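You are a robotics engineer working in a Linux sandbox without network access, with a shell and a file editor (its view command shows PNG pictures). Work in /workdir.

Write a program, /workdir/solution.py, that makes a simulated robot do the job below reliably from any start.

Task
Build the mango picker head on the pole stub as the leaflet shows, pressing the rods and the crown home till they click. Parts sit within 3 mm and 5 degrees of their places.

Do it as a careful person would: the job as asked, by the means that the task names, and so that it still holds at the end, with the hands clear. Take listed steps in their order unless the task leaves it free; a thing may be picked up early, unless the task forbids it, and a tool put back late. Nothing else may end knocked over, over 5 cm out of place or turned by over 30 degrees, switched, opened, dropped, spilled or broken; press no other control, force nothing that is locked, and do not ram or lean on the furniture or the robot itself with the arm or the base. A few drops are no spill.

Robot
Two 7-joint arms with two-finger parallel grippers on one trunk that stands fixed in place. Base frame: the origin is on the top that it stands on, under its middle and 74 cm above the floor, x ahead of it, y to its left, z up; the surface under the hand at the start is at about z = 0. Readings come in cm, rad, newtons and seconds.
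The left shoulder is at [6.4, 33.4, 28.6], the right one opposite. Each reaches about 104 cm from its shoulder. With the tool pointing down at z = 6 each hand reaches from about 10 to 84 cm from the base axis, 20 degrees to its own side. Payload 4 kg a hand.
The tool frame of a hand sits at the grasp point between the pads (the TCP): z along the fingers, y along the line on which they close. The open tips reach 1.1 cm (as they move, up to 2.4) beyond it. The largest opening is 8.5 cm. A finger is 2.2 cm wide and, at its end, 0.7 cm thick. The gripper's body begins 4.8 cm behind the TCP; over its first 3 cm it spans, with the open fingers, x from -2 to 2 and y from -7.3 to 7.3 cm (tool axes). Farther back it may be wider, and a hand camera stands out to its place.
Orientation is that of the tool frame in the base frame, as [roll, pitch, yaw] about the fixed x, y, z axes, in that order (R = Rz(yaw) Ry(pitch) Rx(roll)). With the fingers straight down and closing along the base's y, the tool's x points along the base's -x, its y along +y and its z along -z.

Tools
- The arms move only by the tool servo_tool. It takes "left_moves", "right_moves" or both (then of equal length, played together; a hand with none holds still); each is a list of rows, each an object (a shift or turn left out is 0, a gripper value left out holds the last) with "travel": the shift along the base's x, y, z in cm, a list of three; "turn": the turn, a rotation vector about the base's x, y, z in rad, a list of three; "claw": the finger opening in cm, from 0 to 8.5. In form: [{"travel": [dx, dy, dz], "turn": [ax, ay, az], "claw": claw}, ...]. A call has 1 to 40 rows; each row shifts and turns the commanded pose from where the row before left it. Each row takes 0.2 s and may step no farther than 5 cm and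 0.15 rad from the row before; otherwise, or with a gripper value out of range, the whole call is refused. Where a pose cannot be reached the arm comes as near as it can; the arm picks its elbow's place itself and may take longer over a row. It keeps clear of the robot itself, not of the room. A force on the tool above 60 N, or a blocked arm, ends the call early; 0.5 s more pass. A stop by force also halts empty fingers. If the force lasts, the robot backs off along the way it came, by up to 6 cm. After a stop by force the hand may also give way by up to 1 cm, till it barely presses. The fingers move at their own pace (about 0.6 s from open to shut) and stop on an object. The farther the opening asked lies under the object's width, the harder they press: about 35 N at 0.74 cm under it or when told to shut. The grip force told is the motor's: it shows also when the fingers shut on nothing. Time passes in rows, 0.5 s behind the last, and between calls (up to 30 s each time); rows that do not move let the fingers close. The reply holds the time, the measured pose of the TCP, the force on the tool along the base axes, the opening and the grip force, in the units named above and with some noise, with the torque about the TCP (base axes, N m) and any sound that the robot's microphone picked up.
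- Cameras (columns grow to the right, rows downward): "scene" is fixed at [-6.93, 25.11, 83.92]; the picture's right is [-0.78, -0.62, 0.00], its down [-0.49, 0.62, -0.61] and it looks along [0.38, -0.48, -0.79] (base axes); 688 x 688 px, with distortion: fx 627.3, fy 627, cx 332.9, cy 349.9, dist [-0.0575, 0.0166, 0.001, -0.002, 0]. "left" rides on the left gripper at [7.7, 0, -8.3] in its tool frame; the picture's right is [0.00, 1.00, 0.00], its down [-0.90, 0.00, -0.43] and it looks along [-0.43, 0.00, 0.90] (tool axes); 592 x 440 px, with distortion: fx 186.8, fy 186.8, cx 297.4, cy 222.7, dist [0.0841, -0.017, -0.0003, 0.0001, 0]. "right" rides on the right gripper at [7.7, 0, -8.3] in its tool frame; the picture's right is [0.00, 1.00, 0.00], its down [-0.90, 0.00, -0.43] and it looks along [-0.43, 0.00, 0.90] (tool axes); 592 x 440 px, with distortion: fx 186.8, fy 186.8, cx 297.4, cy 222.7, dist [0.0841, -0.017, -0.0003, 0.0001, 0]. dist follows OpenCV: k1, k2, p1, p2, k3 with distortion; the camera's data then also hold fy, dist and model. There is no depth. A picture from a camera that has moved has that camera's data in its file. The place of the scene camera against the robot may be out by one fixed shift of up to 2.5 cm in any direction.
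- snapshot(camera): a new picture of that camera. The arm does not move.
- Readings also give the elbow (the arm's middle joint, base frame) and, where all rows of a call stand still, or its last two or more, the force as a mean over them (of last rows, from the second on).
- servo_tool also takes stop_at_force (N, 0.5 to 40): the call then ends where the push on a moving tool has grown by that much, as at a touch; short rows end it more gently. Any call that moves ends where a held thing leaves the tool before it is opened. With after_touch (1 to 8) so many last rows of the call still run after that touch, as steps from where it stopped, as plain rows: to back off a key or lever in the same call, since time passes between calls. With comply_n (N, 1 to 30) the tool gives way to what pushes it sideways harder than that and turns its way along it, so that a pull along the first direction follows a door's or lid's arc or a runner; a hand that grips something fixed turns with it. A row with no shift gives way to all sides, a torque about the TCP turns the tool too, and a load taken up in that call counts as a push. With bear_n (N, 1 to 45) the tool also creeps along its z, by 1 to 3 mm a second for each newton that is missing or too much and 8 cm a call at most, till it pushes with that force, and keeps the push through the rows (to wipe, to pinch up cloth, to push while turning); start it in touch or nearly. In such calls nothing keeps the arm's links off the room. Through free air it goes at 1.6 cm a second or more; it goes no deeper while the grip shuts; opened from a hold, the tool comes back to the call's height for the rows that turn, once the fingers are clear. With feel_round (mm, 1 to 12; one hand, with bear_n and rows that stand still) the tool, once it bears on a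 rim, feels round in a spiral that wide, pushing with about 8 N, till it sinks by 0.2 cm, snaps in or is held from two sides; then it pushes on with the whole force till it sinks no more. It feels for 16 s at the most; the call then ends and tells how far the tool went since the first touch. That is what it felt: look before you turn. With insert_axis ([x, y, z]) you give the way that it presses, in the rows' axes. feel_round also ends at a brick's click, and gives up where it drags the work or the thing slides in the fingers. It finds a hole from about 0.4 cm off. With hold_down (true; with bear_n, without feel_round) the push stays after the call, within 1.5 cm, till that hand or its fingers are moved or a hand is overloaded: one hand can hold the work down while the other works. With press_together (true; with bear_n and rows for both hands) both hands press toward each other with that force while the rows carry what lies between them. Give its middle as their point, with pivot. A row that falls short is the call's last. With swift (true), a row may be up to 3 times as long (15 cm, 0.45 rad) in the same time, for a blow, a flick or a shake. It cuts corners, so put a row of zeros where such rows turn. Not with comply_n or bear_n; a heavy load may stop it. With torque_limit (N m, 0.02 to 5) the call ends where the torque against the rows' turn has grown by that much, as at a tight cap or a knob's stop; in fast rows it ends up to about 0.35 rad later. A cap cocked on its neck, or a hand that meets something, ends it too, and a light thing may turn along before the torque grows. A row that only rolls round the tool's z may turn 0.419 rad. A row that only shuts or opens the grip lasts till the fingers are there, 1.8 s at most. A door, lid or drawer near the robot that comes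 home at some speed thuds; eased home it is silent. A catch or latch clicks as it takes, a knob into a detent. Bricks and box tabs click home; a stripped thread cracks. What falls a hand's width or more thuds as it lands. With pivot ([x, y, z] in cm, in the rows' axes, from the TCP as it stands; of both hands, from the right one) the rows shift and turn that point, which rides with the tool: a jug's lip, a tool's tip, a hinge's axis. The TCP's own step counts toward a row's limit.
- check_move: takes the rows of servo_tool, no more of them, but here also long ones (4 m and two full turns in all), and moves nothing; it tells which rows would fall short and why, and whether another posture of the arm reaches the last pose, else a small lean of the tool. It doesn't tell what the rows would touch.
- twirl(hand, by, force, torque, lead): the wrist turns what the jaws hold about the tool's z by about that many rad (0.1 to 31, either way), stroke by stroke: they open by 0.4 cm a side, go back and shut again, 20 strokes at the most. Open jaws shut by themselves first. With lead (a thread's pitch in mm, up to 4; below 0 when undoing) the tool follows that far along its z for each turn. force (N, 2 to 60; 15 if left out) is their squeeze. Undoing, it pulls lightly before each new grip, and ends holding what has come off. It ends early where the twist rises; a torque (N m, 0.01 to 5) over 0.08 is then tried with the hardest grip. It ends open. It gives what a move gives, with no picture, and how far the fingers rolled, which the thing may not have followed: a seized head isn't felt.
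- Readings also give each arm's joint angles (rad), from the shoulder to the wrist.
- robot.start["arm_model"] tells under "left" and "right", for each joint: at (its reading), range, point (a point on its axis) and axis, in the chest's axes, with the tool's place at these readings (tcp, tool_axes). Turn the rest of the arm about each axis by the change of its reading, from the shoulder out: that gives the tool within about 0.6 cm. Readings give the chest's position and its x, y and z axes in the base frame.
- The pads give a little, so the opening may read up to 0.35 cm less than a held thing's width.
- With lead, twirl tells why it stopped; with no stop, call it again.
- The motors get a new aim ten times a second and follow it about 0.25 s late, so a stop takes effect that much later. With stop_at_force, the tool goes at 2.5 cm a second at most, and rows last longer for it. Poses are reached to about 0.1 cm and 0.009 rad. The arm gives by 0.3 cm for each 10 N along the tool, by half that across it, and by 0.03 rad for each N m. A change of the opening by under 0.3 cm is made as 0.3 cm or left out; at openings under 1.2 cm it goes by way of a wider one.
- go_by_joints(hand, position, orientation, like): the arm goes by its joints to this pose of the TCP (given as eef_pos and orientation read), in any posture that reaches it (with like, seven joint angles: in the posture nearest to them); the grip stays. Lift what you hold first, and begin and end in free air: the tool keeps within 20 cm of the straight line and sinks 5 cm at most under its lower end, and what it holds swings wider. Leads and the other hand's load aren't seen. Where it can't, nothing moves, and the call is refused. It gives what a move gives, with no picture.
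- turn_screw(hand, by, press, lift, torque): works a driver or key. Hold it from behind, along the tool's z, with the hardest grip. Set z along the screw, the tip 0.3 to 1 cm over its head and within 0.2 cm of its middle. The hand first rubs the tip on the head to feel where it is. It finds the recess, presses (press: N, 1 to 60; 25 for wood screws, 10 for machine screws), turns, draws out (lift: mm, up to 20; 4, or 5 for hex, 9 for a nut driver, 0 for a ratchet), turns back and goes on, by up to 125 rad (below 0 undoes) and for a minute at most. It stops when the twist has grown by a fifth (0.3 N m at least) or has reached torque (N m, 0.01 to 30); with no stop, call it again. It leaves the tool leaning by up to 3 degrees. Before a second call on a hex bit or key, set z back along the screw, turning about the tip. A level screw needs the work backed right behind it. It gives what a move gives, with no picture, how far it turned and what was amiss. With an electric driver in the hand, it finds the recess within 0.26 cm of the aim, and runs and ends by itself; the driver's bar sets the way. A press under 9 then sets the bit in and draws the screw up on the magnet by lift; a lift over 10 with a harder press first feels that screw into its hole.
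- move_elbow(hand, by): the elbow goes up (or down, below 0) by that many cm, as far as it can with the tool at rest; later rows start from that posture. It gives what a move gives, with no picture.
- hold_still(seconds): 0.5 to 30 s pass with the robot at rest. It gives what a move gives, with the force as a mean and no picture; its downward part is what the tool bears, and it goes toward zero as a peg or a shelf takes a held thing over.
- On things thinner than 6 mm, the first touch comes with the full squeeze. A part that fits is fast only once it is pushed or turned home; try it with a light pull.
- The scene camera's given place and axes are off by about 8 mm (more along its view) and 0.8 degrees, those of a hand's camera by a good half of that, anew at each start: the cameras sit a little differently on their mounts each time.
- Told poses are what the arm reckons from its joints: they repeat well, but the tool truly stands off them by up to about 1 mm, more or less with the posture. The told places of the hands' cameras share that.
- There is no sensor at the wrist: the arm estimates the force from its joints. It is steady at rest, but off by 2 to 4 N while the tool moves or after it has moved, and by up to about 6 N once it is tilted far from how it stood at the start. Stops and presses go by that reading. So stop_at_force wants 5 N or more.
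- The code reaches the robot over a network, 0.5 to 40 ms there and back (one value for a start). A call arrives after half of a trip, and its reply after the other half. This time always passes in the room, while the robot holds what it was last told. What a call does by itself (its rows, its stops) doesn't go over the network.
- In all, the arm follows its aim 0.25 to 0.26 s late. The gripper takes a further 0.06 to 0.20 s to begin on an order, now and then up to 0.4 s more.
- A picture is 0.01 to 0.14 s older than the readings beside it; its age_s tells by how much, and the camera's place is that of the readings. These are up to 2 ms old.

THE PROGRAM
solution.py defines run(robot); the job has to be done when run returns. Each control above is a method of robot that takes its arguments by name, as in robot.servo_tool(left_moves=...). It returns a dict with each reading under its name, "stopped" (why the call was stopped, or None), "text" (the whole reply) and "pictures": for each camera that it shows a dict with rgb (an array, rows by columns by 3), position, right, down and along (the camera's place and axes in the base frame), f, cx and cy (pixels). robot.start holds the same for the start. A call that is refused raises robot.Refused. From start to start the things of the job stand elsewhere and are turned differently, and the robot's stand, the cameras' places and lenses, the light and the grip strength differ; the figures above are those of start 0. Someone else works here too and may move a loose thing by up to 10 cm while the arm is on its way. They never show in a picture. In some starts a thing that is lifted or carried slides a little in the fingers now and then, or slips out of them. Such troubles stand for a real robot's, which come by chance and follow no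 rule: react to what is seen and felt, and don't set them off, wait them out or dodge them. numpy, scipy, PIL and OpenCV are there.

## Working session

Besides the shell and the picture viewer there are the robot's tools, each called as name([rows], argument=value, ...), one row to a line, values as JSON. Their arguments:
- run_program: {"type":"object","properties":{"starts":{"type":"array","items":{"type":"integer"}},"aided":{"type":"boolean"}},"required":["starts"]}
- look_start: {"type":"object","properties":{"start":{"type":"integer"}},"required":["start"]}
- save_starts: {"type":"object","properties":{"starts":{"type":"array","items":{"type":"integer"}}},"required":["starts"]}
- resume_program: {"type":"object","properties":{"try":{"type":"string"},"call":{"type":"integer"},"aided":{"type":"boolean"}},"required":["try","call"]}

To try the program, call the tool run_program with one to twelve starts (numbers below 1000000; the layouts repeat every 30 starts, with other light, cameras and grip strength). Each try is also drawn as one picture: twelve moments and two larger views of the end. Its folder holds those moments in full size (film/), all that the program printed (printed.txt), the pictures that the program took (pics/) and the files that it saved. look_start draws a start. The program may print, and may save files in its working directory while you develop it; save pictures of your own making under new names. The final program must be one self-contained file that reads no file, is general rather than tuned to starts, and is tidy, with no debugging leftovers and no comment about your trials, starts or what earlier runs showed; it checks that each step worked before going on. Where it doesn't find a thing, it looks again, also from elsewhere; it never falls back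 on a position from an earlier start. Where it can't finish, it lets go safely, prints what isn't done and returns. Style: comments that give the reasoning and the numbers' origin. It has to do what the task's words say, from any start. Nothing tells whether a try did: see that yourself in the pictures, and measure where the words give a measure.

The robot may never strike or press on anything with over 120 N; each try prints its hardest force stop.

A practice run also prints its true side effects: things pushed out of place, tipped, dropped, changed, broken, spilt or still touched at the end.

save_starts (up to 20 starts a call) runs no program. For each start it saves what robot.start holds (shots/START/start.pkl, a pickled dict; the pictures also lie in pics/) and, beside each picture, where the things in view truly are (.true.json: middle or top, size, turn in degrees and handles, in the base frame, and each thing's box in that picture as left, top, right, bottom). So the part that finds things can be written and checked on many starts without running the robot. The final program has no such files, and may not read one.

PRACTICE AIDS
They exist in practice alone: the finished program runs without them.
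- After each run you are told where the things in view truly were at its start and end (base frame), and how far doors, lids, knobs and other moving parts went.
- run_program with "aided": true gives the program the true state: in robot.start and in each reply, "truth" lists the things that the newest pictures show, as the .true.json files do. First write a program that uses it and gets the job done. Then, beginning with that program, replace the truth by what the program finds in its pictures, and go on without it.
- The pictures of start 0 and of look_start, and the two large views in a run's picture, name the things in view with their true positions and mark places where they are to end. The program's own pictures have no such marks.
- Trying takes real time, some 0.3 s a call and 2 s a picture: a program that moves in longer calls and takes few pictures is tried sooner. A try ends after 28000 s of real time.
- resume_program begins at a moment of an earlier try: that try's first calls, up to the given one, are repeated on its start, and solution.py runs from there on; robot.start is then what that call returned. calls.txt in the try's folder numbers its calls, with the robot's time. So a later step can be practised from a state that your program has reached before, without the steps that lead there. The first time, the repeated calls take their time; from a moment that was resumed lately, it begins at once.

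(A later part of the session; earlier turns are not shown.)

```bash
cd /workdir/dev; sed -n 1,330p p4_task.py
```

```text
# -------------------------------------------------------------------- task

@dataclass
class Hold:
    """How a part is taken and set in."""

    spot: tuple  # the point of the part that the pads take, 1 cm behind their tips
    width: float  # of the part there
    ajar: float  # the opening on the way to it
    shut: float  # the opening asked in the grip
    pitches: tuple  # leans of the hand against the part, to reach farther or to keep clear of things
    slack: tuple  # spreads of the part's shift and turn in the fingers, in tool axes
    depth: float  # how far it goes in from the first touch
    touch: float  # the force that tells a rim from the friction of going in
    push: float  # the most that it is pressed with in the grip
    sag: float = 0  # how much lower it hangs if it swings round in the fingers


CLICK_FORCE = 36  # push fits take up to 30 N, and the reading may be 4 N off
PITCHES = (0, -0.2, 0.2, -0.35, 0.35)
HOLDS = {
    HUB: Hold((0, 0, 5.55), PEG_WIDTH, 3.4, 0, PITCHES, (0.3, 0.15, 0.3, 0.01, 0.08, 0.05),
              SPIGOT_TOP - POLE_TOP, 9, 12),
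    # The foam gives about 18 N for each cm that it is squeezed.
    CUSHION: Hold((0, 0, 2.3), CUSHION_WIDTH, 7.6, 4.7, (*PITCHES, -0.55, 0.55, -0.75, 0.75), (0.3, 0.15, 0.3, 0, 0, 0),
                  PEG_TOP - DISC_TOP, 14, 16),
    ROD: Hold((0, 0, 9.0), ROD_WIDTH, 2.4, 0, (*PITCHES, 0.6, 0.8, 1.0, 1.25, 1.5), (0.15, 0.15, 0.3, 0.004, 0.03, 0),
              SOCKET_TOP - DISC_TOP, 9, CLICK_FORCE),
    # The ring is wider than the jaws, so one finger is taken, with the camera over the crown's middle.
    CROWN: Hold((4.7, 0, 3.3), 0.75, 2.4, 0, (*PITCHES, -0.55, -0.75), (0.3, 0.15, 0.3, 0.02, 0.08, 0.03),
                CROWN_DEPTH, 9, 8, sag=7.5),
}
STEPS = [(HUB, Z * POLE_TOP), (CUSHION, Z * DISC_TOP), *((ROD, foot) for foot in ring(PITCH_RADIUS, 6, DISC_TOP)),
         (CROWN, Z * (DISC_TOP + ROD_LENGTH - CROWN_DEPTH))]  # each part and its foot's place on the stub or the hub
GIVE = 0.03  # cm that the arm gives for each N along the tool
SURE = 0.25  # share of a near thing's outline that must lie on edges; chance gives under 0.2
LOOKOUT = 32  # at this height the fingers pass over the leaflet and over the finished head
QUARTERS = grid((25, 60), (-22, 22), (0,))  # 25 cm round these covers all that the arms reach
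TRIES = 6


def turns(part):
    """The turns of a part about its axis that leave it as it is; every 15 degrees for a round one."""
    return [upright((0, 0, 0), yaw) for yaw in np.arange(0, 2 * PI - 1e-6, part.period or PI / 12)]


def lies_flat(thing):
    return thing.part is ROD and thing.pose.lean > 1.35


def grips(thing, pitch):
    """The tool's poses, in the thing's frame, for taking it."""
    hold, R = HOLDS[thing.part], down(0, pitch)
    grip = Pose(hold.spot - R[:, 2] * (tip_reach(hold.width) - 1), R)
    if lies_flat(thing):  # the pads, 2.2 wide, get only 0.3 under the middle of a lying rod
        return [grip.shifted(-X * (np.sin(pitch) + 1.1 * np.cos(pitch) - 0.3))]
    return [turn @ grip for turn in turns(CROWN if thing.part is CROWN else ROD)]


def backed(part, tool):
    """The pose from which the tool goes straight in for a grip: the tips are 2.5 cm short of the part's top."""
    return tool.shifted(-tool.axis * (part.height - HOLDS[part].spot[2] + 3.5 + 4 * norm(tool.axis[:2])))


def apart(a, b):
    """The distance and the angle between two poses."""
    return norm(a.p - b.p), norm(rotvec(a.R @ b.R.T))


class Job:
    def __init__(self, robot):
        self.arms = [Arm(robot, "right"), Arm(robot, "left")]
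        self.arm = None  # the arm at work; the other is parked
        self.scene = []  # all that stands on the table, as last seen
        self.stock = {}  # the rods that stand in the block, each with its hole
        self.stubs = {}  # the stub's pose as each arm reckons it; they differ by a mm or two
        self.head = None  # the hub on the stub, with all that has been set in
        self.work = None  # the thing that the step at hand is about
        self.held = None  # its pose in the tool frame while it is in the fingers
        self.homes = {}  # for each part, where it was last taken from its stand, and the tool's pose then
        self.goal = None  # of the last way travelled
        self.shunned = []  # goals after which this step went wrong

    # -- what stands where

    def first(self, part):
        return next((thing for thing in self.scene if thing.part is part), None)

    def things(self, *but):
        return [thing for thing in self.scene if thing not in but]

    def note(self, thing, pose):
        """Keeps a new pose, turned as like the last as the symmetry allows; a leaning round thing has its y level."""
        part = thing.part
        turn = wrap(thing.pose.yaw - pose.yaw) if thing.pose else 0
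        if part.period:
            turn -= wrap(turn, part.period)
        elif pose.lean > 0.1:
            turn = np.arctan2(pose.axis[1], pose.axis[0]) - pose.yaw
        thing.pose = pose @ upright((0, 0, 0), turn)
        if thing not in self.scene:
            self.scene.insert(0, thing)
        if part is BLOCK:
            for rod, hole in self.stock.items():
                rod.pose = thing.pose @ Pose(hole)

    def seat(self, place):
        """The pose where a part is to end; place is its foot on the hub, or on the stub for the hub itself."""
        return (self.head.pose if self.head else self.stubs[self.arm]) @ Pose(place)

    def clicks(self):
        return sum(arm.clicks for arm in self.arms)

    # -- moving

    def room(self, arm, tool, opening, things, load=None):
        """The least gap to the robot itself, and the gaps to the table and the things."""
        hand = placed(tool, hand_balls(opening))
        if load is not None:
            hand = np.r_[hand, load]
        body = np.r_[hand, arm.links(tool)]
        other = self.arms[1 - self.arms.index(arm)]
        own = min(gap(hand, arm.column), gap(body, np.r_[MAST, other.column, other.parked]))
        heights = [body[:, 2]] + [thing.distance(body[:, :3]) for thing in things]
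        return own, (np.array(heights) - body[:, 3]).min(1)

    def effort(self, arm, tool, opening, things, rise=0.0):
        """How awkward a pose is, also when raised: 0 is easy, infinite is out of reach or too tight."""
        strain = max(arm.strain(tool), arm.strain(tool.shifted(Z * rise)))
        if strain >= 1:
            return np.inf
        own, gaps = self.room(arm, tool, opening, things)
        if own < 0 or gaps.min() < 0.05:
            return np.inf
        shunned = sum(distance < 12 and angle < 0.3 for distance, angle in (apart(tool, old) for old in self.shunned))
        return (4 * strain ** 2 + 2 * np.exp(-own / 2) + 3 * np.exp(-gaps / 0.7).sum() + shunned
                + 0.1 * apart(tool, arm.pose)[1])

    def easiest(self, arm, tools, opening, things, rise=0.0):
        """The effort and the index of the easiest of the tool's poses."""
        efforts = [self.effort(arm, tool, opening, things, rise) for tool in tools]
        return min(efforts), int(np.argmin(efforts))

    def use(self, arm):
        """Parks the arm at work, high up, and brings this one down over the table."""
        if arm is not self.arm:
            if self.arm:
                self.travel(self.arm.ready)
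                self.arm.jump(self.arm.park)
            self.arm = arm
        if norm(arm.pose.p - arm.park.p) < 5:
            arm.jump(arm.ready)

    def load(self, tool):
        """The held thing as balls, with those where it would hang if it swung round."""
        if not self.held:
            return None
        carried = placed(tool @ self.held, self.work.part.balls)
        hanging = carried.copy()
        hanging[:, 2] = np.maximum(carried[:, 2] - HOLDS[self.work.part].sag, np.minimum(carried[:, 2], 3.1))
        return np.r_[carried, hanging, (carried + hanging) / 2]

    def travel(self, goal):
        """Up, over and down to the goal, 2 cm clear of everything; a load is carried no higher than that needs."""
        arm, self.goal = self.arm, goal
        stations = arm.arc(goal)
        floor = min(arm.pose.p[2], goal.p[2])
        if not self.held:
            floor = max(floor, 17)  # an empty hand passes over any loose part, wherever that has been put

        def lowest(pose):
            for z in np.arange(floor, 46, 1.5):
                tool = pose.shifted(Z * (z - pose.p[2]))
                own, gaps = self.room(arm, tool, arm.opening, self.scene, self.load(tool))
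                if own > 0 and gaps.min() > 2:
                    return z
            raise Trouble("there is no free way for the arm")

        need = np.array([arm.pose.p[2], *map(lowest, stations), goal.p[2]])
        need[1:-1] = np.maximum(need[1:-1], np.maximum(np.r_[0, need[1:-2]], np.r_[need[2:-1], 0]))
        heights = np.minimum(np.maximum.accumulate(need), np.maximum.accumulate(need[::-1])[::-1])[1:-1]
        path = [pose.shifted(Z * (z - pose.p[2])) for pose, z in zip(stations, heights)]
        arm.follow(*path, goal, step=2.6 if self.held else 4)

    def stand_over(self, point, opening, yaws):
        """Brings the empty hand to the point, fingers down, at the easiest yaw; the other hand if need be."""
        tools = [Pose(point, down(yaw)) for yaw in yaws]
        for arm in sorted(self.arms, key=lambda arm: arm is not self.arm):
            effort, best = self.easiest(arm, tools, opening, self.scene, 5)
            if effort < np.inf:
                self.use(arm)
                arm.claw(opening)
                return self.travel(tools[best])
        raise Trouble("no hand gets over the head")

    def circle(self, spot, radius, heights, pitches=(0, 0, 0, 0)):
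        """Takes the camera round a spot at about that radius, and yields a view from each side that it reaches."""
        arm = self.arm
        x, y, _ = spot - arm.shoulder
        for roll, height, pitch in zip((-2.1, -0.7, 0.7, 2.1), heights, pitches):
            out = 7.7 + 8 * pitch - radius  # the camera sits 7.7 beside the TCP and 8.3 behind it
            tools = [Pose(spot * (1, 1, 0) + out * heading(yaw) + height * Z, down(yaw, pitch))
                     for yaw in np.arctan2(y, x) + PI - arm.sign * roll + np.array([0, -0.3, 0.3])]
            effort, best = self.easiest(arm, tools, arm.opening, self.scene)
            if effort < np.inf:
                self.travel(tools[best])
                yield arm.look()

    # -- finding

    def survey(self):
        """Finds everything from above, and calibrates each hand camera on the stub."""
        for arm in self.arms:
            arm.rise_to(38)
        for arm in self.arms:
            arm.jump(arm.park)
        right, left = self.arms
        self.use(right)
        views = [right.look()]
        self.travel(Pose((36, 4, 40), down(PI / 2)))
        views.append(right.look())
        self.discover(STUB, views)
        leaflet = find(LEAFLET, views, (45, 0), 50, self.scene)
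        if leaflet:
            self.note(Thing(LEAFLET, None), leaflet)
        self.calibrate(right)
        self.use(left)
        views.append(left.look())
        self.calibrate(left)
        block = self.discover(BLOCK, views)
        self.stock = {Thing(ROD, block.pose @ Pose(hole)): hole for hole in BLOCK_HOLES}
        self.scene += self.stock
        for part in (HUB, CROWN, CUSHION):
            self.discover(part, views)

    def discover(self, part, views):
        """Finds a part anywhere on the table: in these views, or else by looking closer."""
        thing, pose = Thing(part, None), find(part, views, (45, 0), 50, self.scene)
        if pose:
            self.note(thing, pose)
        else:
            self.search(thing)
        return thing

    def search(self, thing):
        """Looks for a thing round where it was last, and then in each quarter of the table."""
        part, hints = thing.part, [thing.pose] if thing.pose else []
        last = thing.middle if thing.pose else np.array([40.0, 0, 0])
        self.arm.rise_to(LOOKOUT)
        for spot in [last, *sorted(QUARTERS, key=lambda quarter: norm(quarter - last))]:
            centre = np.clip(spot, (28, -25, LOOKOUT), (50, 25, LOOKOUT))  # where the wrist can roll all the way round
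            self.use(min(self.arms, key=lambda arm: norm(centre - arm.shoulder) - 25 * (arm is self.arm)))
            views = list(self.circle(centre, 12, [LOOKOUT] * 4))
            if not views:
                continue
            self.refresh(views, thing)
            others = self.things(thing, *(self.stock if part is BLOCK else ()))
            if part in HOLDS:
                decoys = [make_stand(), *(other for other in others if other.part is LEAFLET)]  # it shows the parts
                for view, decoy in itertools.product(views, decoys):
                    view.ignore(decoy)
                pose = find_fallen(part, views, spot, 25, others + decoys[:1], hints)
            else:
                pose = find(part, views, spot, 25, others)
            if pose:
                if thing in self.stock and norm(pose.p - thing.pose.p) > 1:
                    del self.stock[thing]
                return self.note(thing, pose)
        raise Trouble(f"the {part.name} is nowhere to be seen")

    def calibrate(self, arm):
        """Views of the stub from four sides and two heights give the camera's mount to about 0.5 mm."""
        self.use(arm)
        stub = self.first(STUB)
        others = self.things(stub)
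        for lift in (0, 3):
            matches, arm.camera.mount = [], np.zeros(6)
            for view in self.circle(stub.pose.p, 4.7, np.array([25, 16, 23, 16]) + lift, (0, 0.25, 0.25, 0)):
                pose, quality = fit(stub, [view], (1, 1, 0.6, 0.01, 0.01, 0.05), (11, *WIDE), others)
                if quality < 0.5:
                    pose = find(STUB, [view], stub.pose.p, 4, others, spread=(1, 1, 0.6, 0.01, 0.01, 0.2))
                if pose:
                    matches.append(Match(view, Thing(STUB, pose), 1.5, others))
                    pose, quality = calibrate(arm.camera, matches, stub.pose, others)
                    self.note(stub, pose)
            if len(matches) >= 3 and quality > 0.35:
                self.stubs[arm] = stub.pose
                return
        raise Trouble(f"the {arm.side} camera could not be calibrated on the stub")

    def track(self, thing, views, doubt=0.5):
        """Measures a loose thing near where it was last seen, and tells whether it is there.

        Someone may have moved it by 10 cm: with less than doubt of its outline in place it is looked for that far.
        """
        others = self.things(thing)
        if thing in self.stock:  # the holes leave a rod room to lean by 3 degrees
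            pose, quality = fit(thing, views, (0.05, 0.05, 0, 0.02, 0.02, 0), WIDE[2:], others, pivot=thing.pose.p)
        else:
            pose, quality = fit(thing, views, ON_TABLE, WIDE, others)
        if quality < doubt and thing.part is not ROD and thing.pose.lean < 0.01 and abs(thing.pose.p[2]) < 0.01:
            pose = find(thing.part, views, thing.pose.p, 13, [other for other in others if other.part is not ROD])
        elif quality < SURE:
            pose = None
        if pose:
            self.note(thing, pose)
        return bool(pose)

    def refresh(self, views, but):
        """Follows the other loose things that these views show well."""
        for thing in self.things(but):
            if thing.part in (HUB, CUSHION, CROWN, BLOCK) and norm(thing.middle - views[0].tool.p) < 42:
                near = [view for view in views if Match(view, thing, 1.5, self.things(thing)).visible.mean() > 0.4]
                if near:
                    self.track(thing, near, SURE)

    # -- taking

    def free_way(self, arm, thing, tool):
        """Whether the hand can come down, and then go in along its fingers, for that grip."""
        start = backed(thing.part, tool)
        way = [tool, Pose((tool.p + start.p) / 2, tool.R), *(start.shifted(Z * z) for z in range(0, 12, 2))]
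        return all(self.effort(arm, pose, HOLDS[thing.part].ajar, self.things(thing)) < np.inf for pose in way)

    def choose(self, thing, seat):
        """The arm and the grip with which both ends of the move are easiest."""
        part, hold, around = thing.part, HOLDS[thing.part], self.things(thing)
        poses = [thing.pose]
```

```bash
cd /workdir/dev; sed -n 331,626p p4_task.py
```

```text
        if lies_flat(thing):  # either end may become its top
            poses.append(thing.pose @ Pose(Z * ROD_LENGTH, rot(X * PI)))
        least, best = np.inf, None
        for pitch, pose, arm in itertools.product(hold.pitches, poses, self.arms):
            extra = 5 * abs(pitch) + (arm is not self.arm)
            if extra >= least:
                continue
            choices = grips(thing, pitch)
            efforts = np.array([self.effort(arm, pose @ grip, hold.ajar, around, 13) for grip in choices]) + extra
            for k in np.argsort(efforts):
                if efforts[k] < least and self.free_way(arm, thing, pose @ choices[k]):
                    ends = [seat @ turn @ choices[k] for turn in turns(part)]
                    total = efforts[k] + self.easiest(arm, ends, hold.width + 1, around, hold.depth + 2 + hold.sag)[0]
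                    if total < least:
                        least, best = total, (arm, choices[k], pose)
                    break
        if not best:
            self.scene.append(self.scene.pop(self.scene.index(thing)))  # other rods may be what is in the way
            raise Trouble(f"the {part.name} cannot be reached")
        arm, grip, thing.pose = best
        return arm, grip

    def approach(self, thing, seat):
        """Keeps the hand before the thing till two looks in a row show it at one place; returns the grip's pose."""
        planned = last = None
        for _ in range(10):
            if not planned:
                arm, grip = self.choose(thing, seat)
                planned, last = thing.pose @ grip, None
                self.use(arm)
                arm.claw(HOLDS[thing.part].ajar)
                self.travel(backed(thing.part, planned))
            views = [arm.look()]
            self.refresh(views, thing)
            lost = next((sought for sought in [self.first(BLOCK)] * (thing in self.stock) + [thing]
                         if not self.track(sought, views)), None)
            if lost:
                self.search(lost)
            tool = thing.pose @ grip
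            distance, angle = apart(tool, planned)
            if lost or distance > 1.5 or angle > 0.3 or not self.free_way(arm, thing, tool):
                planned = None
                continue
            arm.follow(backed(thing.part, tool))
            if last and norm(tool.p - last.p) < 0.2:
                return tool
            last = tool
        raise Trouble(f"the {thing.part.name} does not keep still")

    def gripping(self):
        hold = HOLDS[self.work.part]
        return hold.shut + 0.3 < self.arm.opening < hold.width + 0.3

    def take(self, thing, seat):
        """Picks the thing up, and lifts it free."""
        part, hold = thing.part, HOLDS[thing.part]
        tool = self.approach(thing, seat)
        arm = self.arm
        free = not arm.feel(tool.p + 0.3 * Z * lies_flat(thing) - arm.aim.p, force=8, step=0.3)
        if free and lies_flat(thing):  # the pads shut 1 mm over what the rod lies on
            arm.feel(-0.8 * Z, force=6, step=0.1)
            arm.rise(0.1)
        if free:
            arm.claw(hold.shut)
        if not (free and self.gripping()):
            arm.claw(hold.ajar)
            arm.follow(backed(part, tool))
            raise Trouble(f"the fingers did not get hold of the {part.name}")
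        if thing in self.stock or abs(thing.pose.p[2]) + thing.pose.lean < 0.02:
            self.homes[part] = upright(thing.pose.p, thing.pose.yaw), arm.pose
        if part is CUSHION:  # it is squashed along the line on which the fingers close
            x, y, _ = arm.pose.R[:, 1] @ thing.pose.R
            thing.pose = thing.pose @ upright((0, 0, 0), np.arctan2(-x, y))
        self.held = arm.pose.inv() @ thing.pose
        self.scene.remove(thing)
        self.stock.pop(thing, None)
        arm.rise(4.5 if part is ROD and thing.pose.lean < 0.2 else 2)
        for _ in range(12 if self.head else 0):  # from under the hub's disc there is no way up
            load = placed(self.head.pose.inv() @ arm.pose @ self.held, part.balls)
            if not np.any((load[:, 2] < DISC_TOP) & (norm(load[:, :2]) - load[:, 3] < HUB.radius + 0.3)):
                break
            arm.follow(arm.aim.shifted(unit((arm.pose.p - self.head.pose.p) * (1, 1, 0))))

    # -- setting in

    def measure_held(self, view):
        """Measures the thing in the fingers, where it may have slid, and tells whether it is found there."""
        part = self.work.part
        thing = Thing(make_cushion(self.arm.opening) if part is CUSHION else part, view.tool @ self.held)
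        pose, quality = fit(thing, [view], HOLDS[part].slack, WIDE, axes=view.tool.R, pivot=view.tool(Z))
        if quality >= SURE:
            self.held = view.tool.inv() @ pose
        return quality >= SURE

    def measure_head(self, view, *more):
        """The head in this arm's own reckoning; the hex leaves it 3 degrees of play either way."""
        if self.head:
            self.head.pose = upright(self.stubs[self.arm].p + POLE_TOP * Z, self.head.pose.yaw)
            pose, quality = fit(self.head, [view], (0.15, 0.15, 0.1, 0.004, 0.004, 0.04), WIDE[2:],
                                [*self.things(self.head), *more])
            if quality < SURE:
                raise Trouble("the hub is not where it was put")
            self.head.pose = pose

    def short(self, place):
        """How far the held thing still stands above its seat."""
        return (self.arm.pose @ self.held).p[2] - self.seat(place).p[2]

    def set_in(self, place):
        """Brings the held thing over its place, lines it up by eye and lowers it in."""
        arm, part, clicks = self.arm, self.work.part, self.clicks()
        hold = HOLDS[part]

        def tool(turn, above):
            return (self.seat(place) @ turn @ self.held.inv()).shifted(Z * above)

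        effort, best = self.easiest(arm, [tool(turn, 0) for turn in turns(part)], hold.width + 1, self.scene,
                                    hold.depth + 2 + hold.sag)
        if effort == np.inf:
            raise Trouble(f"the {part.name}'s place cannot be reached")
        turn = turns(part)[best]
        self.travel(tool(turn, hold.depth + 1.8 + hold.sag))
        for _ in range(5):
            view = arm.look()
            if not self.measure_held(view):
                raise Trouble(f"the {part.name} is not in the fingers as it was taken")
            self.measure_head(view, Thing(part, view.tool @ self.held))
            distance, angle = apart(tool(turn, hold.depth + 1.4), arm.pose)
            arm.follow(tool(turn, hold.depth + 1.4))
            if distance < 0.6 and angle < 0.04:
                break
        if arm.feel(-Z * (hold.depth + 1.2), hold.touch, step=0.1) and self.short(place) > hold.depth - 0.5:
            arm.play([{"travel": [0, 0, 0]}], bear_n=hold.touch + 3, feel_round=3, insert_axis=[0, 0, -1])
        # A rod may also seem to stand high because it has slid down in the fingers; then a short push clicks it.
        entered = self.short(place) < hold.depth - 0.5
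        if self.clicks() == clicks and (entered or part is ROD):
            self.press(max(self.short(place), 0) + 0.5 if entered else 0.3, hold.push)
        if self.clicks() == clicks and not entered:
            raise Trouble(f"the {part.name} does not go into its place")
        if part is CROWN:
            self.centre_head()
        self.let_go(self.seat(place))

    def press(self, way, force):
        """Pushes down by up to way cm and force N, no farther than to a click, and eases off."""
        arm = self.arm
        clicks, bottom = arm.clicks, arm.pose.p[2] - way
        for _ in range(int((way + GIVE * force) / 0.2) + 3):
            if arm.clicks > clicks or arm.force[2] > force - 3 or arm.pose.p[2] < bottom:
                break
            if arm.move([arm.aim.shifted(-0.2 * Z)], 0.1):
                break
        arm.move([Pose(np.r_[arm.aim.p[:2], arm.pose.p[2]], arm.aim.R)], 0.5)

    def centre_head(self):
        """Turns the head, by the crown, to the middle of the play that the hex leaves it."""
        stub = self.stubs[self.arm]
        turn = Z * wrap(stub.yaw - self.head.pose.yaw, SIXTH)
        self.arm.move([self.arm.aim.turned(turn, stub.p)], 0.1, stop_at_force=8)
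        self.head.pose = self.head.pose.turned(turn, stub.p)

    def let_go(self, pose):
        """Opens the fingers and lifts them clear of the thing, which should now stand at that pose."""
        part, self.held = self.work.part, None
        self.note(self.work, pose)
        self.arm.claw(HOLDS[part].width + 1.2)
        self.arm.rise(part.height - HOLDS[part].spot[2] + 3.5)

    def in_place(self, thing, place):
        """Whether the thing has entered its place, so that a straight push would take it home."""
        offset = thing.pose.p - self.seat(place).p
        return norm(offset[:2]) < 0.7 and -0.5 < offset[2] < HOLDS[thing.part].depth - 0.5 and thing.pose.lean < 0.3

    def see_home(self, thing, place, clicks):
        """Checks by eye and ear that the thing is home, and presses it with the finger tips while it is not."""
        part = thing.part
        for presses in range(3):
            if presses:
                self.press_on(thing, place)
            view = self.arm.look()
            self.measure_head(view)
            if presses:
                thing.pose = self.seat(place)
            pose, quality = fit(thing, [view], (0.1, 0.1, 0.3, 0.02, 0.02, 0.03), WIDE[2:], self.things(thing),
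                                pivot=thing.pose.p)
            if quality < SURE:
                raise Trouble(f"the {part.name} is not at its place")
            self.note(thing, pose)
            offset = pose.p - self.seat(place).p
            # One picture tells a height to 2 mm; after a click or a firm press it only has to bear that out.
            clicked = self.clicks() > clicks
            level = offset[2] < (0.45 if clicked or presses else 0.25) and norm(offset[:2]) < 0.3 and pose.lean < 0.07
            if level and (clicked or part in (HUB, CUSHION)):
                return
        raise Trouble(f"the {part.name} does not go home")

    def press_on(self, thing, place):
        """Presses a thing home with the shut finger tips, or the crown with the open ones on both sides of its ring."""
        part, seat = thing.part, self.seat(place)
        opening, top = (8.5, 1.8) if part is CROWN else (0, part.height)
        above = max(thing.pose.p[2] - seat.p[2], 0) + part.radius * np.sin(thing.pose.lean) + 0.8
        middle = seat.p if part is CROWN else thing.pose(Z * part.height)
        point = np.r_[middle[:2], seat.p[2] + part.height + above + tip_reach(opening)]
        self.stand_over(point, opening, seat.yaw + SIXTH * np.arange(6))  # between the crown's fingers
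        if top < part.height and self.arm.feel(-Z * (part.height - top), force=8, step=0.3):
            self.arm.follow(self.goal)
            raise Trouble("the fingers met something on the way down to the crown's ring")
        self.press(above + 0.4, CLICK_FORCE if part is CROWN else HOLDS[part].push)
        self.arm.rise(part.height - top + 2.5)

    # -- putting mishaps right

    def put_back(self):
        """Sets the held thing down where it was taken from."""
        arm, part = self.arm, self.work.part
        hold, (home, taken_at) = HOLDS[part], self.homes[part]
        if hold.sag and not self.measure_held(arm.look()):
            # It hangs at some angle up to a quarter turn; set down as if halfway, it comes to stand from any of them.
            self.held = self.held.turned(Y * 0.7, Z * (tip_reach(hold.width) - 1))
        tools = [home @ turn @ self.held.inv() for turn in turns(part)]
        effort, best = self.easiest(arm, tools, hold.width + 1, self.scene, hold.sag + 4)
        self.travel((tools[best] if effort < np.inf else taken_at).shifted(Z * (hold.sag + 4)))
        arm.feel(-Z * (hold.sag + 4.3), force=8, step=0.2)
        self.let_go(home)

    def recover(self, keep):
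        """Frees the hand after a mishap and finds the thing anew; with keep, one still in the fingers stays there."""
        arm, hold = self.arm, HOLDS[self.work.part]
        if self.held and self.gripping():
            arm.rise_to(arm.pose.p[2] + hold.depth + 1)
            if keep:
                return
            self.put_back()
        elif self.held:
            self.work.pose, self.held = arm.pose @ self.held, None
            arm.claw(hold.width + 1.2)
        self.search(self.work)

    def fit_part(self, part, place):
        """One step of the leaflet; after a mishap it is taken up again from where things are then."""
        clicks, pressed, kept = self.clicks(), False, False
        self.work, self.shunned = self.first(part), []
        for tries in range(TRIES):
            try:
                if tries:
                    kept = not kept and bool(self.held) and self.gripping()
                    self.recover(keep=kept)
                # What is fast on the hub must not be pulled at, for the hub would come off with it.
                fast = part is CUSHION or self.clicks() > clicks
                if not self.held and self.in_place(self.work, place) and (fast or not pressed):
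                    top = self.work.pose(Z * part.height)
                    self.stand_over(top + Z * (tip_reach(2) + 2.5), 2, SIXTH * np.arange(6))
                else:
                    if not self.held:
                        self.work = self.first(part)
                        self.take(self.work, self.seat(place))
                    self.set_in(place)
                pressed = True
                self.see_home(self.work, place, clicks)
                break
            except Trouble as trouble:
                print(f"Mishap with the {part.name}: {trouble}")
                self.shunned.append(self.goal)
        else:
            raise Trouble(f"the {part.name} could not be fitted in {TRIES} tries")
        self.scene.remove(self.work)
        if self.head:
            self.head.part.add(part, place)
        else:
            self.head = Thing(make_hub(), self.seat(place))
            self.scene.append(self.head)

    def withdraw(self):
        """Puts down what is still held, and takes the hand up and away."""
        if self.held and self.gripping():
            self.put_back()
        if self.arm:
            self.held = None
            self.arm.rise_to(LOOKOUT)
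            self.travel(self.arm.ready)


def run(robot):
    job, steps = Job(robot), list(STEPS)
    try:
        job.survey()
        while steps:
            job.fit_part(*steps[0])
            steps.pop(0)
        print("The picker head is built; the six rods and the crown clicked.")
    except Trouble as trouble:
        print(f"Stopped: {trouble}. Not fitted:", ", ".join(part.name for part, _ in steps))
    try:
        job.withdraw()
    except Trouble as trouble:
        print("The hand could not be taken away:", trouble)
```

```bash
cd /workdir/dev; cat p9_log.py; cat x_inj.py; cat lib.py; cat mk.sh; cat t_plan.py
```

```text
# ---- development logging only
import functools, sys, time
_S = {"truth": None, "t": 0, "n": 0, "pic": 0}
def _f(a, n=2): return np.round(np.asarray(a, float), n).tolist()
def _pose(p): return f"{_f(p.p)} yaw {np.degrees(p.yaw):.1f} lean {np.degrees(p.lean):.1f}" if p is not None else "None"
_NAMES = {"hub": "picker hub", "cushion": "fruit cushion", "crown": "finger crown", "rod": "basket rod", "rod block": "rod block", "leaflet": "leaflet"}
def _true(part, pose):
    c = pose(Z * part.height / 2)
    ts = [t for t in _S["truth"] or [] if t["name"] == _NAMES.get(part.name)]
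    if not ts: return ""
    t = min(ts, key=lambda t: norm(np.array(t["centre"]) - c))
    return f" | err {_f(c - t['centre'])} dyaw {wrap(np.degrees(pose.yaw) - t['yaw'], np.degrees(part.period) or 1e-9):.1f} tilt {t['tilt']} z {t['foot_top_z']}"
_DROP = {}   # part name -> (chance, most)
_S.update(job=None, held=None, left=None, drops={})
def _inject(k):
    job = _S["job"]
    if not job or not job.held: _S["held"] = None; return False
    part = job.work.part; name = part.name
    if not _S["held"]:
        _S["held"] = True
        chance, most, rows = _DROP.get(name, (0, 0, 2))
        _S["left"] = int(_S["rng"].integers(1, rows)) if _S["rng"].random() < chance and _S["drops"].get(name, 0) < most and not _S.get("stray") else None
        _S["stray"] = False
    key = job.arm.side + "_moves"; rows = k[key]
    if _S["left"] is None or "claw" in rows[0]: return False
    if len(k) > 1: _S["left"] = 0
    if _S["left"] >= len(rows): _S["left"] -= len(rows); return False
    n = min(_S["left"], 28); _S["left"] = None; _S["drops"][name] = _S["drops"].get(name, 0) + 1
    hold = HOLDS[part]; wide = max(job.arm.opening, hold.width) + 0.7
    k.pop("stop_at_force", None)
    k[key] = rows[:n] + [dict(r, claw=wide) for r in (rows + [{}] * 3)[n:n + 3]] + [{}] * 3 + [{"claw": hold.shut}]
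    print(f"!! INJECT drop of {name} at row {n}/{len(rows)} #{_S['n']}"); _S["stray"] = True
    return True
_init = Job.__init__
def _new_init(self, robot):
    _init(self, robot); _S["job"] = self
    _S["rng"] = np.random.default_rng(int(robot.start["pictures"]["scene"]["rgb"].sum()))
Job.__init__ = _new_init
def _tell(name):
    for t in _S["truth"] or []:
        if t["name"] == _NAMES.get(name) and (name != "rod" or abs(t["centre"][2] - 6.3) > 0.15): print("  TRUTH", name, t["centre"], "yaw", t["yaw"], "tilt", t["tilt"], t["foot_top_z"])
class _Spy:
    def __init__(s, robot): s.r = robot; s.start = robot.start; s.Refused = robot.Refused
    def __getattr__(s, name):
        def call(**k):
            dropped = name == "servo_tool" and _inject(k)
            r = getattr(s.r, name)(**k); _S["n"] += 1
            if dropped: r["stopped"] = "INJECTED: the held thing left the tool"
            if "truth" in r: _S["truth"] = r["truth"]
            if name == "snapshot":
                _S["pic"] += 1; return r
            side = k.get("hand") or ("left" if "left_moves" in k else "right")
            if f"{side}_eef_pos" in r:
                rows = k.get(f"{side}_moves", [])
                opts = {a: b for a, b in k.items() if a in ("stop_at_force", "bear_n", "feel_round")}
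                if rows and "claw" in rows[-1]: opts["claw"] = rows[-1]["claw"]
                ex = {a: b for a, b in r.items() if not a.startswith(("left_", "right_", "chest", "stopped in", "left j", "right j")) and a not in ("text", "pictures", "truth", "t", "stopped")}
                q = r[f"{side}_joint angles"]
                print(f"   #{_S['n']} t{r['t']:.0f} {side[0]} {name[:5]} {len(rows)} {opts or ''} p{r[side + '_eef_pos']} F{r[side + '_contact_force']} w{r[side + '_grip_width']}/{r[side + '_finger_force']} el{r[side + '_elbow']} q3 {q[2]:.2f} q7 {q[6]:.2f} {ex or ''} {('STOP ' + r['stopped'][:110]) if r['stopped'] else ''}")
            return r
        return call
_fit, _find, _look, _cal = fit, find, Arm.look, calibrate
_depth = [0]
def fit(thing, views, *a, **k):
    pose, q = _fit(thing, views, *a, **k)
    if not _depth[0]: print(f"  fit {thing.part.name} q{q:.2f} {_pose(pose)} moved {_f(pose.p - thing.pose.p)}{_true(thing.part, pose)}")
    return pose, q
def find(part, views, *a, **k):
    _depth[0] += 1
    try: pose = _find(part, views, *a, **k)
    finally: _depth[0] -= 1
    print(f"  find {part.name} in {len(views)}: {_pose(pose)}{_true(part, pose) if pose else ''}")
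    return pose
_fallen = find_fallen
def find_fallen(part, views, *a, **k):
    global fit
    keep, seen = fit, []
    def fit(thing, *a, **k):
        pose, q = _fit(thing, *a, **k); seen.append((round(q, 2), _f(pose(Z * part.height / 2), 1), round(np.degrees(pose.lean)))); return pose, q
    t = time.process_time()
    try: pose = _fallen(part, views, *a, **k)
    finally: fit = keep
    print(f"  fallen {part.name} in {len(views)} {time.process_time() - t:.1f}s: {_pose(pose)}{_true(part, pose) if pose else ''}\n    cands {len(seen)} {sorted(seen)[::-1][:6]}")
    _tell(part.name)
    print(f"found {part.name}: {pose and (_f(pose(Z * part.height / 2), 1), round(np.degrees(pose.lean)))} {_true(part, pose)[:60] if pose else ''}")
    return pose
def calibrate(camera, *a):
    pose, q = _cal(camera, *a); print(f"  cal q{q:.2f} {_pose(pose)} mount {_f(camera.mount[:3])} {_f(camera.mount[3:] * 1000, 1)}"); return pose, q
def _logged_look(self):
    v = _look(self); print(f"  PIC {_S['pic']} #{_S['n']} {self.side} w {self.opening} mount {_f(self.camera.mount, 4)} tool {_f(self.pose.p)} {_f(rotvec(self.pose.R), 4)}"); return v
Arm.look = _logged_look
def _wrap(name):
    f = getattr(Job, name)
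    @functools.wraps(f)
    def g(self, *a, **k):
        print(f"> {name} {' '.join(getattr(x, 'name', None) or getattr(getattr(x, 'part', None), 'name', '') for x in a)} #{_S['n']}")
        try: r = f(self, *a, **k)
        except Trouble as e:
            if not getattr(e, "told", 0): print(f"  TROUBLE in {name}: {e}"); e.told = 1
            raise
        if name == "choose": print("  chose", r[0].side, "pitch", round(float(np.arccos(min(1, -r[1].R[2, 2]))), 2))
        elif r is not None and not isinstance(r, (Thing, Pose)): print(f"< {name} {r}")
        return r
    setattr(Job, name, g)
for _n in vars(Job).copy():
    if _n in ("survey", "search", "calibrate", "choose", "take", "set_in", "press", "let_go", "put_back", "withdraw", "refresh") or _n.startswith(("press_", "see_", "recover", "fit_")): _wrap(_n)
_run = run
def run(robot):
    import io, contextlib, traceback
    buf = io.StringIO(); t0 = time.process_time()
    with contextlib.redirect_stdout(buf):
        try: _run(_Spy(robot))
        except BaseException: print("!! CRASH", traceback.format_exc())
    open("log.txt", "w").write(buf.getvalue())
    for line in buf.getvalue().splitlines():
        if line.startswith("!!") or not line.startswith((" ", ">", "<")): print(line[:130])
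    print(f"calls {_S['n']} pics {_S['pic']} cpu {time.process_time() - t0:.0f}")

_DROP.update(hub=(0.7, 1, 20), cushion=(0.7, 1, 20), rod=(0.45, 2, 24), crown=(0.5, 1, 32))
import sys,pickle,json,glob,time; sys.path.insert(0,'/workdir/dev')
import os
for _n in ('p1_shapes','p2_vision','p3_motion','p4_task'):
    if os.path.exists(f'/workdir/dev/{_n}.py'): exec(compile(open(f'/workdir/dev/{_n}.py').read(),_n,'exec'))
from truth import truth
from mo import mo,pk
from PIL import Image
np.set_printoptions(precision=3,suppress=True,linewidth=160)
def tool_of(pic):
    R=Rotation.from_matrix(np.c_[pic['right'],pic['down'],pic['along']]).as_matrix()
    C=np.c_[[0,1,0],unit(np.array([-.9023,0,-.4311])),unit(np.array([-.4311,0,.9023]))]
    Rt=R@C.T; return Pose(np.array(pic['position'])-Rt@[7.68,0,-8.37],Rt)
def view_of(pic,cam,w=8.5):
    v=View(pic,cam,tool_of(pic),w); v.rgb=pic['rgb']; return v
def load(png,cam,w=8.5):
    pic=json.load(open(png[:-4]+'.json')); pic['rgb']=np.array(Image.open(png).convert('RGB')); return view_of(pic,cam,w)
def draw(v,things,k=3,margin=15,others=(),full=False):
    uv=[];wt=[]
    for t in things:
        m=Match(v,t,1.5,others); uv.append(v.project(t.pose(m.local))); wt.append(m.weights)
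    uv=np.vstack(uv); wt=np.concatenate(wt)
    if len(uv)==0 or full: lo,hi=np.array([0,0]),v.size
    else: lo=np.maximum(uv.min(0)-margin,0).astype(int); hi=(uv.max(0)+margin).astype(int)
    im=cv2.resize(v.rgb[lo[1]:hi[1],lo[0]:hi[0]],None,fx=k,fy=k,interpolation=cv2.INTER_CUBIC)
    for a,w in zip(uv,wt): cv2.circle(im,tuple(np.round(((a-lo+.5)*k-.5)).astype(int).tolist()),1,(0,255,0) if w>.2 else (0,120,255),-1)
    return im
import re
def replay(run):
    """views of a logged run, by picture number"""
    out={}; files=sorted(glob.glob(f'/workdir/runs/{run}/pics/*.png')); files=[f for f in files if not os.path.basename(f).startswith('000_')]
    logs=[l for l in open(f'/workdir/runs/{run}/log.txt') if l.startswith('  PIC')]
    woods={}
    def get(n):
        l=logs[n-1]; m=re.match(r'  PIC (\d+) #\d+ (\w+) w ([\d.-]+) mount (\[.*?\]) tool (\[.*?\]) (\[.*?\])',l)
        cam=Camera(); cam.mount=np.array(eval(m[4])); f=files[n-1]; assert m[2] in f,(f,l)
        if m[2] not in woods:
            c0=Camera(); load([x for x in files if m[2] in x][0],c0).colours; woods[m[2]]=c0.wood
        cam.wood=woods[m[2]]
        pic=json.load(open(f[:-4]+'.json')); pic['rgb']=np.array(Image.open(f).convert('RGB'))
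        v=View(pic,cam,Pose(eval(m[5]),rot(eval(m[6]))),float(m[3])); v.rgb=pic['rgb']; v.file=f
        return v
    return get
#!/bin/bash
# mk.sh [final | extra.py]
cd /workdir/dev
if [ "$1" = final ]; then cat p1_shapes.py p2_vision.py p3_motion.py p4_task.py > ../solution.py
else cat p1_shapes.py p2_vision.py p3_motion.py p4_task.py p9_log.py $1 > ../solution.py; fi
python3 -c "exec(open('/workdir/solution.py').read())" && wc -l ../solution.py
exec(open('/workdir/dev/lib.py').read())
class Fake: pass
for s in map(int,sys.argv[1:]) if sys.argv[1:] else range(30):
    rb=Fake(); rb.start=pickle.load(open(f'/workdir/shots/{s}/start.pkl','rb')); job=Job(rb); T=truth(s)
    for n,part in (('hub',HUB),('cushion',CUSHION),('crown',CROWN),('block',BLOCK),('leaflet',LEAFLET)):
        if n in T: job.note(Thing(part,None),upright(T[n][0][0]*(1,1,0),np.radians(T[n][0][1])))
    stub=None
    for f in sorted(glob.glob(f'/workdir/runs/01[1-5]_start{s}/log.txt')):
        m=re.findall(r'cal q[\d.]+ (\[.*?\]) yaw ([-\d.]+)',open(f).read())
        if m: stub=upright(eval(m[-1][0]),np.radians(float(m[-1][1])))
    if stub is None or not job.first(BLOCK): print(s,'no stub/block'); continue
    job.note(Thing(STUB,None),stub); job.stubs={a:stub for a in job.arms}
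    job.stock={Thing(ROD,job.first(BLOCK).pose@Pose(h)):h for h in BLOCK_HOLES}; job.scene+=job.stock
    job.arm=job.arms[1]; out=[]; t=time.time()
    for part,place in STEPS:
        th=job.first(part)
        if th is None: out.append('?'); continue
        try:
            arm,g=job.choose(th,job.seat(place)); job.arm=arm
            out.append(f"{part.name[:2]}:{arm.side[0]}{np.arccos(min(1,-g.R[2,2])):.1f}/{job.effort(arm,th.pose@g,HOLDS[part].ajar,job.things(th),13):.1f}")
        except Trouble as e: out.append(f'{part.name}:XXX')
        job.scene.remove(th)
        if job.head: job.head.part.add(part,place)
        else: job.head=Thing(make_hub(),job.seat(place)); job.scene.append(job.head)
    print(s,' '.join(out),round(time.time()-t,1))
```

```bash
cd /workdir/dev; cp p2_vision.py p2_v2.py; cp p4_task.py p4_v2.py; cp p3_motion.py p3_v2.py
grep -n "fallen\|cands\|TRUTH\|PIC\|TROUBLE\|search" ../runs/018_start29/log.txt | cut -c1-190 | sed -n 1,60p; echo; grep -n "fallen\|cands\|TRUTH\|TROUBLE\|search" ../runs/018_start5/log.txt | cut -c1-200 | head -20
```

```text
7:  PIC 1 #6 right w 8.52 mount [0.0, 0.0, 0.0, 0.0, 0.0, 0.0] tool [35.97, -16.02, 40.01] [2.2167, -2.2216, 0.0038]
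9:  PIC 2 #8 right w 8.52 mount [0.0, 0.0, 0.0, 0.0, 0.0, 0.0] tool [35.99, 4.05, 39.95] [-2.2152, 2.2201, 0.0071]
14:  PIC 3 #10 right w 8.52 mount [0.0, 0.0, 0.0, 0.0, 0.0, 0.0] tool [27.3, -2.88, 25.0] [-2.8095, 1.4007, 0.0017]
18:  PIC 4 #12 right w 8.52 mount [0.0168, -0.069, 0.3458, 0.0008, -0.0015, -0.0007] tool [24.15, -4.59, 15.98] [-3.0927, 0.1892, 0.401]
22:  PIC 5 #14 right w 8.52 mount [0.1428, 0.1291, 0.4476, 0.0022, 0.0003, 0.0026] tool [27.7, -10.01, 23.02] [2.3864, 1.7787, -0.3007]
26:  PIC 6 #16 right w 8.52 mount [0.0717, 0.0748, 0.3573, -0.001, -0.0001, 0.0031] tool [31.85, -6.55, 16.01] [-0.7232, -3.0569, 0.0024]
32:  PIC 7 #20 left w 8.52 mount [0.0, 0.0, 0.0, 0.0, 0.0, 0.0] tool [36.0, 15.99, 40.0] [2.2255, 2.217, -0.004]
35:  PIC 8 #22 left w 8.52 mount [0.0, 0.0, 0.0, 0.0, 0.0, 0.0] tool [26.92, -7.06, 24.99] [2.9019, 1.1928, -0.0008]
39:  PIC 9 #24 left w 8.52 mount [0.0003, -0.0729, 0.4777, 0.0, 0.0032, 0.0015] tool [24.06, -4.82, 15.99] [-3.1171, 0.0324, 0.3822]
43:  PIC 10 #26 left w 8.52 mount [-0.2279, 0.3102, 0.7754, 0.0012, 0.0033, -0.001] tool [28.36, 0.03, 23.08] [-2.2563, 1.9334, 0.2761]
47:  PIC 11 #28 left w 8.52 mount [-0.2984, 0.1951, 0.6535, -0.0004, 0.0105, -0.0074] tool [31.87, -3.97, 15.98] [0.4997, -3.1005, -0.0102]
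63:  PIC 12 #34 right w 3.45 mount [0.0384, 0.0027, 0.3675, -0.0024, -0.0019, 0.0094] tool [18.02, 18.19, 10.86] [3.138, 0.113, 0.0001]
67:  PIC 13 #36 right w 3.45 mount [0.0384, 0.0027, 0.3675, -0.0024, -0.0019, 0.0094] tool [18.03, 18.17, 10.91] [3.1391, 0.1099, 0.0]
76:  TROUBLE in set_in: stopped in row 16 (right hand): the held thing left the tool; the commanded pose is now the measured one
80:> search hub #42
83:  PIC 14 #45 right w 3.0 mount [0.0384, 0.0027, 0.3675, -0.0024, -0.0019, 0.0094] tool [31.73, -8.41, 32.01] [2.8184, -1.3876, -0.0053]
85:  PIC 15 #47 right w 3.0 mount [0.0384, 0.0027, 0.3675, -0.0024, -0.0019, 0.0094] tool [33.35, -5.47, 32.05] [3.1328, -0.1835, -0.0035]
87:  PIC 16 #49 right w 3.0 mount [0.0384, 0.0027, 0.3675, -0.0024, -0.0019, 0.0094] tool [30.28, -0.86, 32.06] [2.5167, 1.8796, 0.0006]
89:  PIC 17 #51 right w 3.0 mount [0.0384, 0.0027, 0.3675, -0.0024, -0.0019, 0.0094] tool [25.25, -3.07, 32.06] [0.7226, 3.0545, 0.0048]
93:  fallen hub in 4 15.5s: None
94:    cands 52 [(0.35, [25.8, 15.8, 1.7], 140), (0.35, [25.8, 15.7, 1.9], 138), (0.33, [25.7, 15.7, 1.8], 135), (0.3, [25.7, 15.6, 2.1], 134), (0.26, [25.9, 16.1, 1.5], 4), (0.26, [25.9, 16
95:  TRUTH hub [25.7, 16.0, 3.0] yaw -127.0 tilt 180 [0.0, 6.0]
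98:  PIC 18 #53 right w 3.0 mount [0.0384, 0.0027, 0.3675, -0.0024, -0.0019, 0.0094] tool [28.98, -26.27, 31.98] [-2.4595, 1.9506, 0.0009]
100:  PIC 19 #55 right w 3.0 mount [0.0384, 0.0027, 0.3675, -0.0024, -0.0019, 0.0094] tool [31.68, -24.18, 32.04] [-3.0256, 0.8309, 0.0015]
102:  PIC 20 #57 right w 3.0 mount [0.0384, 0.0027, 0.3675, -0.0024, -0.0019, 0.0094] tool [30.74, -18.73, 32.02] [-2.8517, -1.3147, 0.001]
104:  PIC 21 #59 right w 3.0 mount [0.0384, 0.0027, 0.3675, -0.0024, -0.0019, 0.0094] tool [25.22, -18.66, 32.0] [-1.3403, -2.8411, 0.0079]
108:  fallen hub in 4 10.2s: None
109:    cands 52 [(0.19, [27.5, 6.3, 9.3], 70), (0.18, [27.5, 5.9, 9.7], 70), (0.18, [27.5, 5.8, 9.8], 71), (0.17, [28.9, 8.3, 6.9], 77), (0.16, [29.1, 7.8, 7.4], 77), (0.16, [28.6, 8.9, 7.1
110:  TRUTH hub [25.7, 16.0, 3.0] yaw -127.0 tilt 180 [0.0, 6.0]
116:  PIC 22 #64 left w 8.52 mount [-0.2913, 0.1008, 0.6957, -0.0019, 0.012, -0.0117] tool [29.11, 26.2, 32.05] [-2.4629, -1.9412, 0.003]
118:  PIC 23 #66 left w 8.52 mount [-0.2913, 0.1008, 0.6957, -0.0019, 0.012, -0.0117] tool [31.73, 24.18, 32.03] [-3.0259, -0.8244, 0.0023]
120:  PIC 24 #68 left w 8.52 mount [-0.2913, 0.1008, 0.6957, -0.0019, 0.012, -0.0117] tool [30.88, 18.72, 32.0] [-2.8512, 1.3145, -0.0066]
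122:  PIC 25 #70 left w 8.52 mount [-0.2913, 0.1008, 0.6957, -0.0019, 0.012, -0.0117] tool [25.33, 18.72, 32.02] [-1.329, 2.8465, -0.0079]
125:  fallen hub in 4 13.5s: None
126:    cands 52 [(0.33, [26.9, 17.3, 3.6], 127), (0.33, [25.7, 16.1, 1.5], 3), (0.32, [25.7, 16.1, 1.5], 4), (0.32, [25.7, 16.1, 1.5], 3), (0.32, [25.7, 16.1, 1.5], 3), (0.32, [25.7, 16.1, 
127:  TRUTH hub [25.7, 16.0, 3.0] yaw -127.0 tilt 180 [0.0, 6.0]
133:  PIC 26 #75 right w 3.0 mount [0.0384, 0.0027, 0.3675, -0.0024, -0.0019, 0.0094] tool [50.03, -26.33, 31.94] [-2.2337, 2.2075, -0.0062]
135:  PIC 27 #77 right w 3.0 mount [0.0384, 0.0027, 0.3675, -0.0024, -0.0019, 0.0094] tool [53.09, -24.95, 31.96] [-2.9161, 1.1546, -0.0032]
137:  PIC 28 #79 right w 3.0 mount [0.0384, 0.0027, 0.3675, -0.0024, -0.0019, 0.0094] tool [53.43, -19.35, 31.95] [-2.9781, -0.9935, 0.0077]
139:  PIC 29 #81 right w 3.0 mount [0.0384, 0.0027, 0.3675, -0.0024, -0.0019, 0.0094] tool [48.02, -18.17, 31.96] [1.6363, 2.6792, -0.0032]
143:  fallen hub in 4 7.3s: None
144:    cands 52 [(0.25, [36.5, 3.8, 14.2], 68), (0.25, [36.5, 3.8, 14.1], 70), (0.22, [36.4, 3.8, 14.1], 68), (0.2, [39.0, 2.1, 14.5], 80), (0.2, [36.5, 3.8, 14.0], 69), (0.19, [38.5, 2.2, 
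145:  TRUTH hub [25.7, 16.0, 3.0] yaw -127.0 tilt 180 [0.0, 6.0]
151:  PIC 30 #86 left w 8.52 mount [-0.2913, 0.1008, 0.6957, -0.0019, 0.012, -0.0117] tool [50.12, 26.37, 31.92] [2.2296, 2.2056, 0.0039]
153:  PIC 31 #88 left w 8.52 mount [-0.2913, 0.1008, 0.6957, -0.0019, 0.012, -0.0117] tool [53.23, 24.98, 31.95] [2.9209, 1.1497, -0.0035]
155:  PIC 32 #90 left w 8.52 mount [-0.2913, 0.1008, 0.6957, -0.0019, 0.012, -0.0117] tool [53.5, 19.4, 31.94] [2.9803, -0.9909, -0.0038]
157:  PIC 33 #92 left w 8.52 mount [-0.2913, 0.1008, 0.6957, -0.0019, 0.012, -0.0117] tool [48.08, 18.21, 32.0] [1.6383, -2.6794, 0.0003]
160:  fallen hub in 4 14.5s: None
161:    cands 52 [(0.28, [25.6, 15.9, 1.5], 4), (0.28, [25.6, 15.9, 1.4], 2), (0.28, [25.6, 15.9, 1.4], 2), (0.27, [25.6, 15.9, 1.5], 3), (0.25, [28.9, 18.0, 5.3], 87), (0.25, [26.7, 16.5, 2
162:  TRUTH hub [25.7, 16.0, 3.0] yaw -127.0 tilt 180 [0.0, 6.0]
164:  TROUBLE in search: the hub is nowhere to be seen
167:> search hub #92
169:  PIC 34 #94 left w 8.52 mount [-0.2913, 0.1008, 0.6957, -0.0019, 0.012, -0.0117] tool [32.1, -1.99, 31.97] [2.9051, 1.1822, 0.0118]
171:  PIC 35 #96 left w 8.52 mount [-0.2913, 0.1008, 0.6957, -0.0019, 0.012, -0.0117] tool [33.41, -5.11, 31.93] [3.1376, -0.0471, 0.0031]
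173:  PIC 36 #98 left w 8.52 mount [-0.2913, 0.1008, 0.6957, -0.0019, 0.012, -0.0117] tool [29.72, -9.3, 31.97] [2.3753, -2.0499, -0.0013]
175:  PIC 37 #100 left w 8.52 mount [-0.2913, 0.1008, 0.6957, -0.0019, 0.012, -0.0117] tool [24.99, -6.31, 31.92] [0.4931, -3.0988, 0.0019]
180:  fallen hub in 4 15.5s: None
181:    cands 52 [(0.31, [25.9, 15.1, 1.6], 123), (0.28, [26.4, 14.7, 2.4], 121), (0.28, [26.3, 14.8, 2.5], 119), (0.26, [25.5, 16.1, 1.3], 3), (0.26, [25.5, 16.1, 1.3], 3), (0.26, [25.5, 16
182:  TRUTH hub [25.7, 16.0, 3.0] yaw -127.0 tilt 180 [0.0, 6.0]
189:  PIC 38 #106 right w 3.0 mount [0.0384, 0.0027, 0.3675, -0.0024, -0.0019, 0.0094] tool [28.98, -26.16, 31.97] [-2.4612, 1.9479, 0.0065]

77:  TROUBLE in set_in: INJECTED: the held thing left the tool
81:> search hub #40
95:  fallen hub in 4 14.5s: None
96:    cands 52 [(0.31, [20.9, -4.5, 1.3], 2), (0.3, [20.9, -4.5, 1.3], 3), (0.3, [20.9, -4.5, 1.3], 2), (0.3, [20.9, -4.5, 1.3], 2), (0.3, [20.9, -4.5, 1.3], 2), (0.3, [20.9, -4.5, 1.3], 2)]
97:  TRUTH hub [20.9, -4.6, 3.0] yaw 59.0 tilt 180 [0.0, 6.0]
112:  fallen hub in 4 15.3s: None
113:    cands 52 [(0.29, [20.9, -4.6, 1.4], 3), (0.29, [20.9, -4.6, 1.4], 3), (0.29, [20.9, -4.6, 1.4], 3), (0.28, [20.9, -4.6, 1.3], 4), (0.28, [20.9, -4.6, 1.3], 4), (0.28, [20.9, -4.6, 1.3], 4)]
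114:  TRUTH hub [20.9, -4.6, 3.0] yaw 59.0 tilt 180 [0.0, 6.0]
129:  fallen hub in 4 12.7s: None
130:    cands 52 [(0.41, [22.1, -3.3, 2.8], 118), (0.4, [22.1, -3.4, 2.8], 117), (0.37, [22.3, -3.2, 3.0], 122), (0.35, [21.8, -3.4, 2.3], 112), (0.3, [21.0, -4.6, 1.3], 2), (0.3, [21.0, -4.6, 1.3], 2
131:  TRUTH hub [20.9, -4.6, 3.0] yaw 59.0 tilt 180 [0.0, 6.0]
147:  fallen hub in 4 11.6s: None
148:    cands 52 [(0.2, [35.3, -16.3, 19.2], 113), (0.18, [31.2, -8.8, 11.3], 75), (0.17, [35.7, -16.0, 19.2], 113), (0.17, [34.0, -15.0, 17.4], 112), (0.17, [33.6, -15.0, 17.2], 111), (0.17, [31.2, -
149:  TRUTH hub [20.9, -4.6, 3.0] yaw 59.0 tilt 180 [0.0, 6.0]
165:  fallen hub in 4 12.8s: None
166:    cands 52 [(0.29, [32.3, -0.2, 10.3], 81), (0.29, [31.0, -0.7, 9.3], 79), (0.29, [30.7, -0.7, 8.9], 81), (0.29, [30.7, -0.7, 8.8], 84), (0.28, [32.6, 0.0, 10.5], 80), (0.28, [30.5, -0.8, 9.0], 
167:  TRUTH hub [20.9, -4.6, 3.0] yaw 59.0 tilt 180 [0.0, 6.0]
169:  TROUBLE in search: the hub is nowhere to be seen
172:> search hub #93
185:  fallen hub in 4 19.0s: None
```

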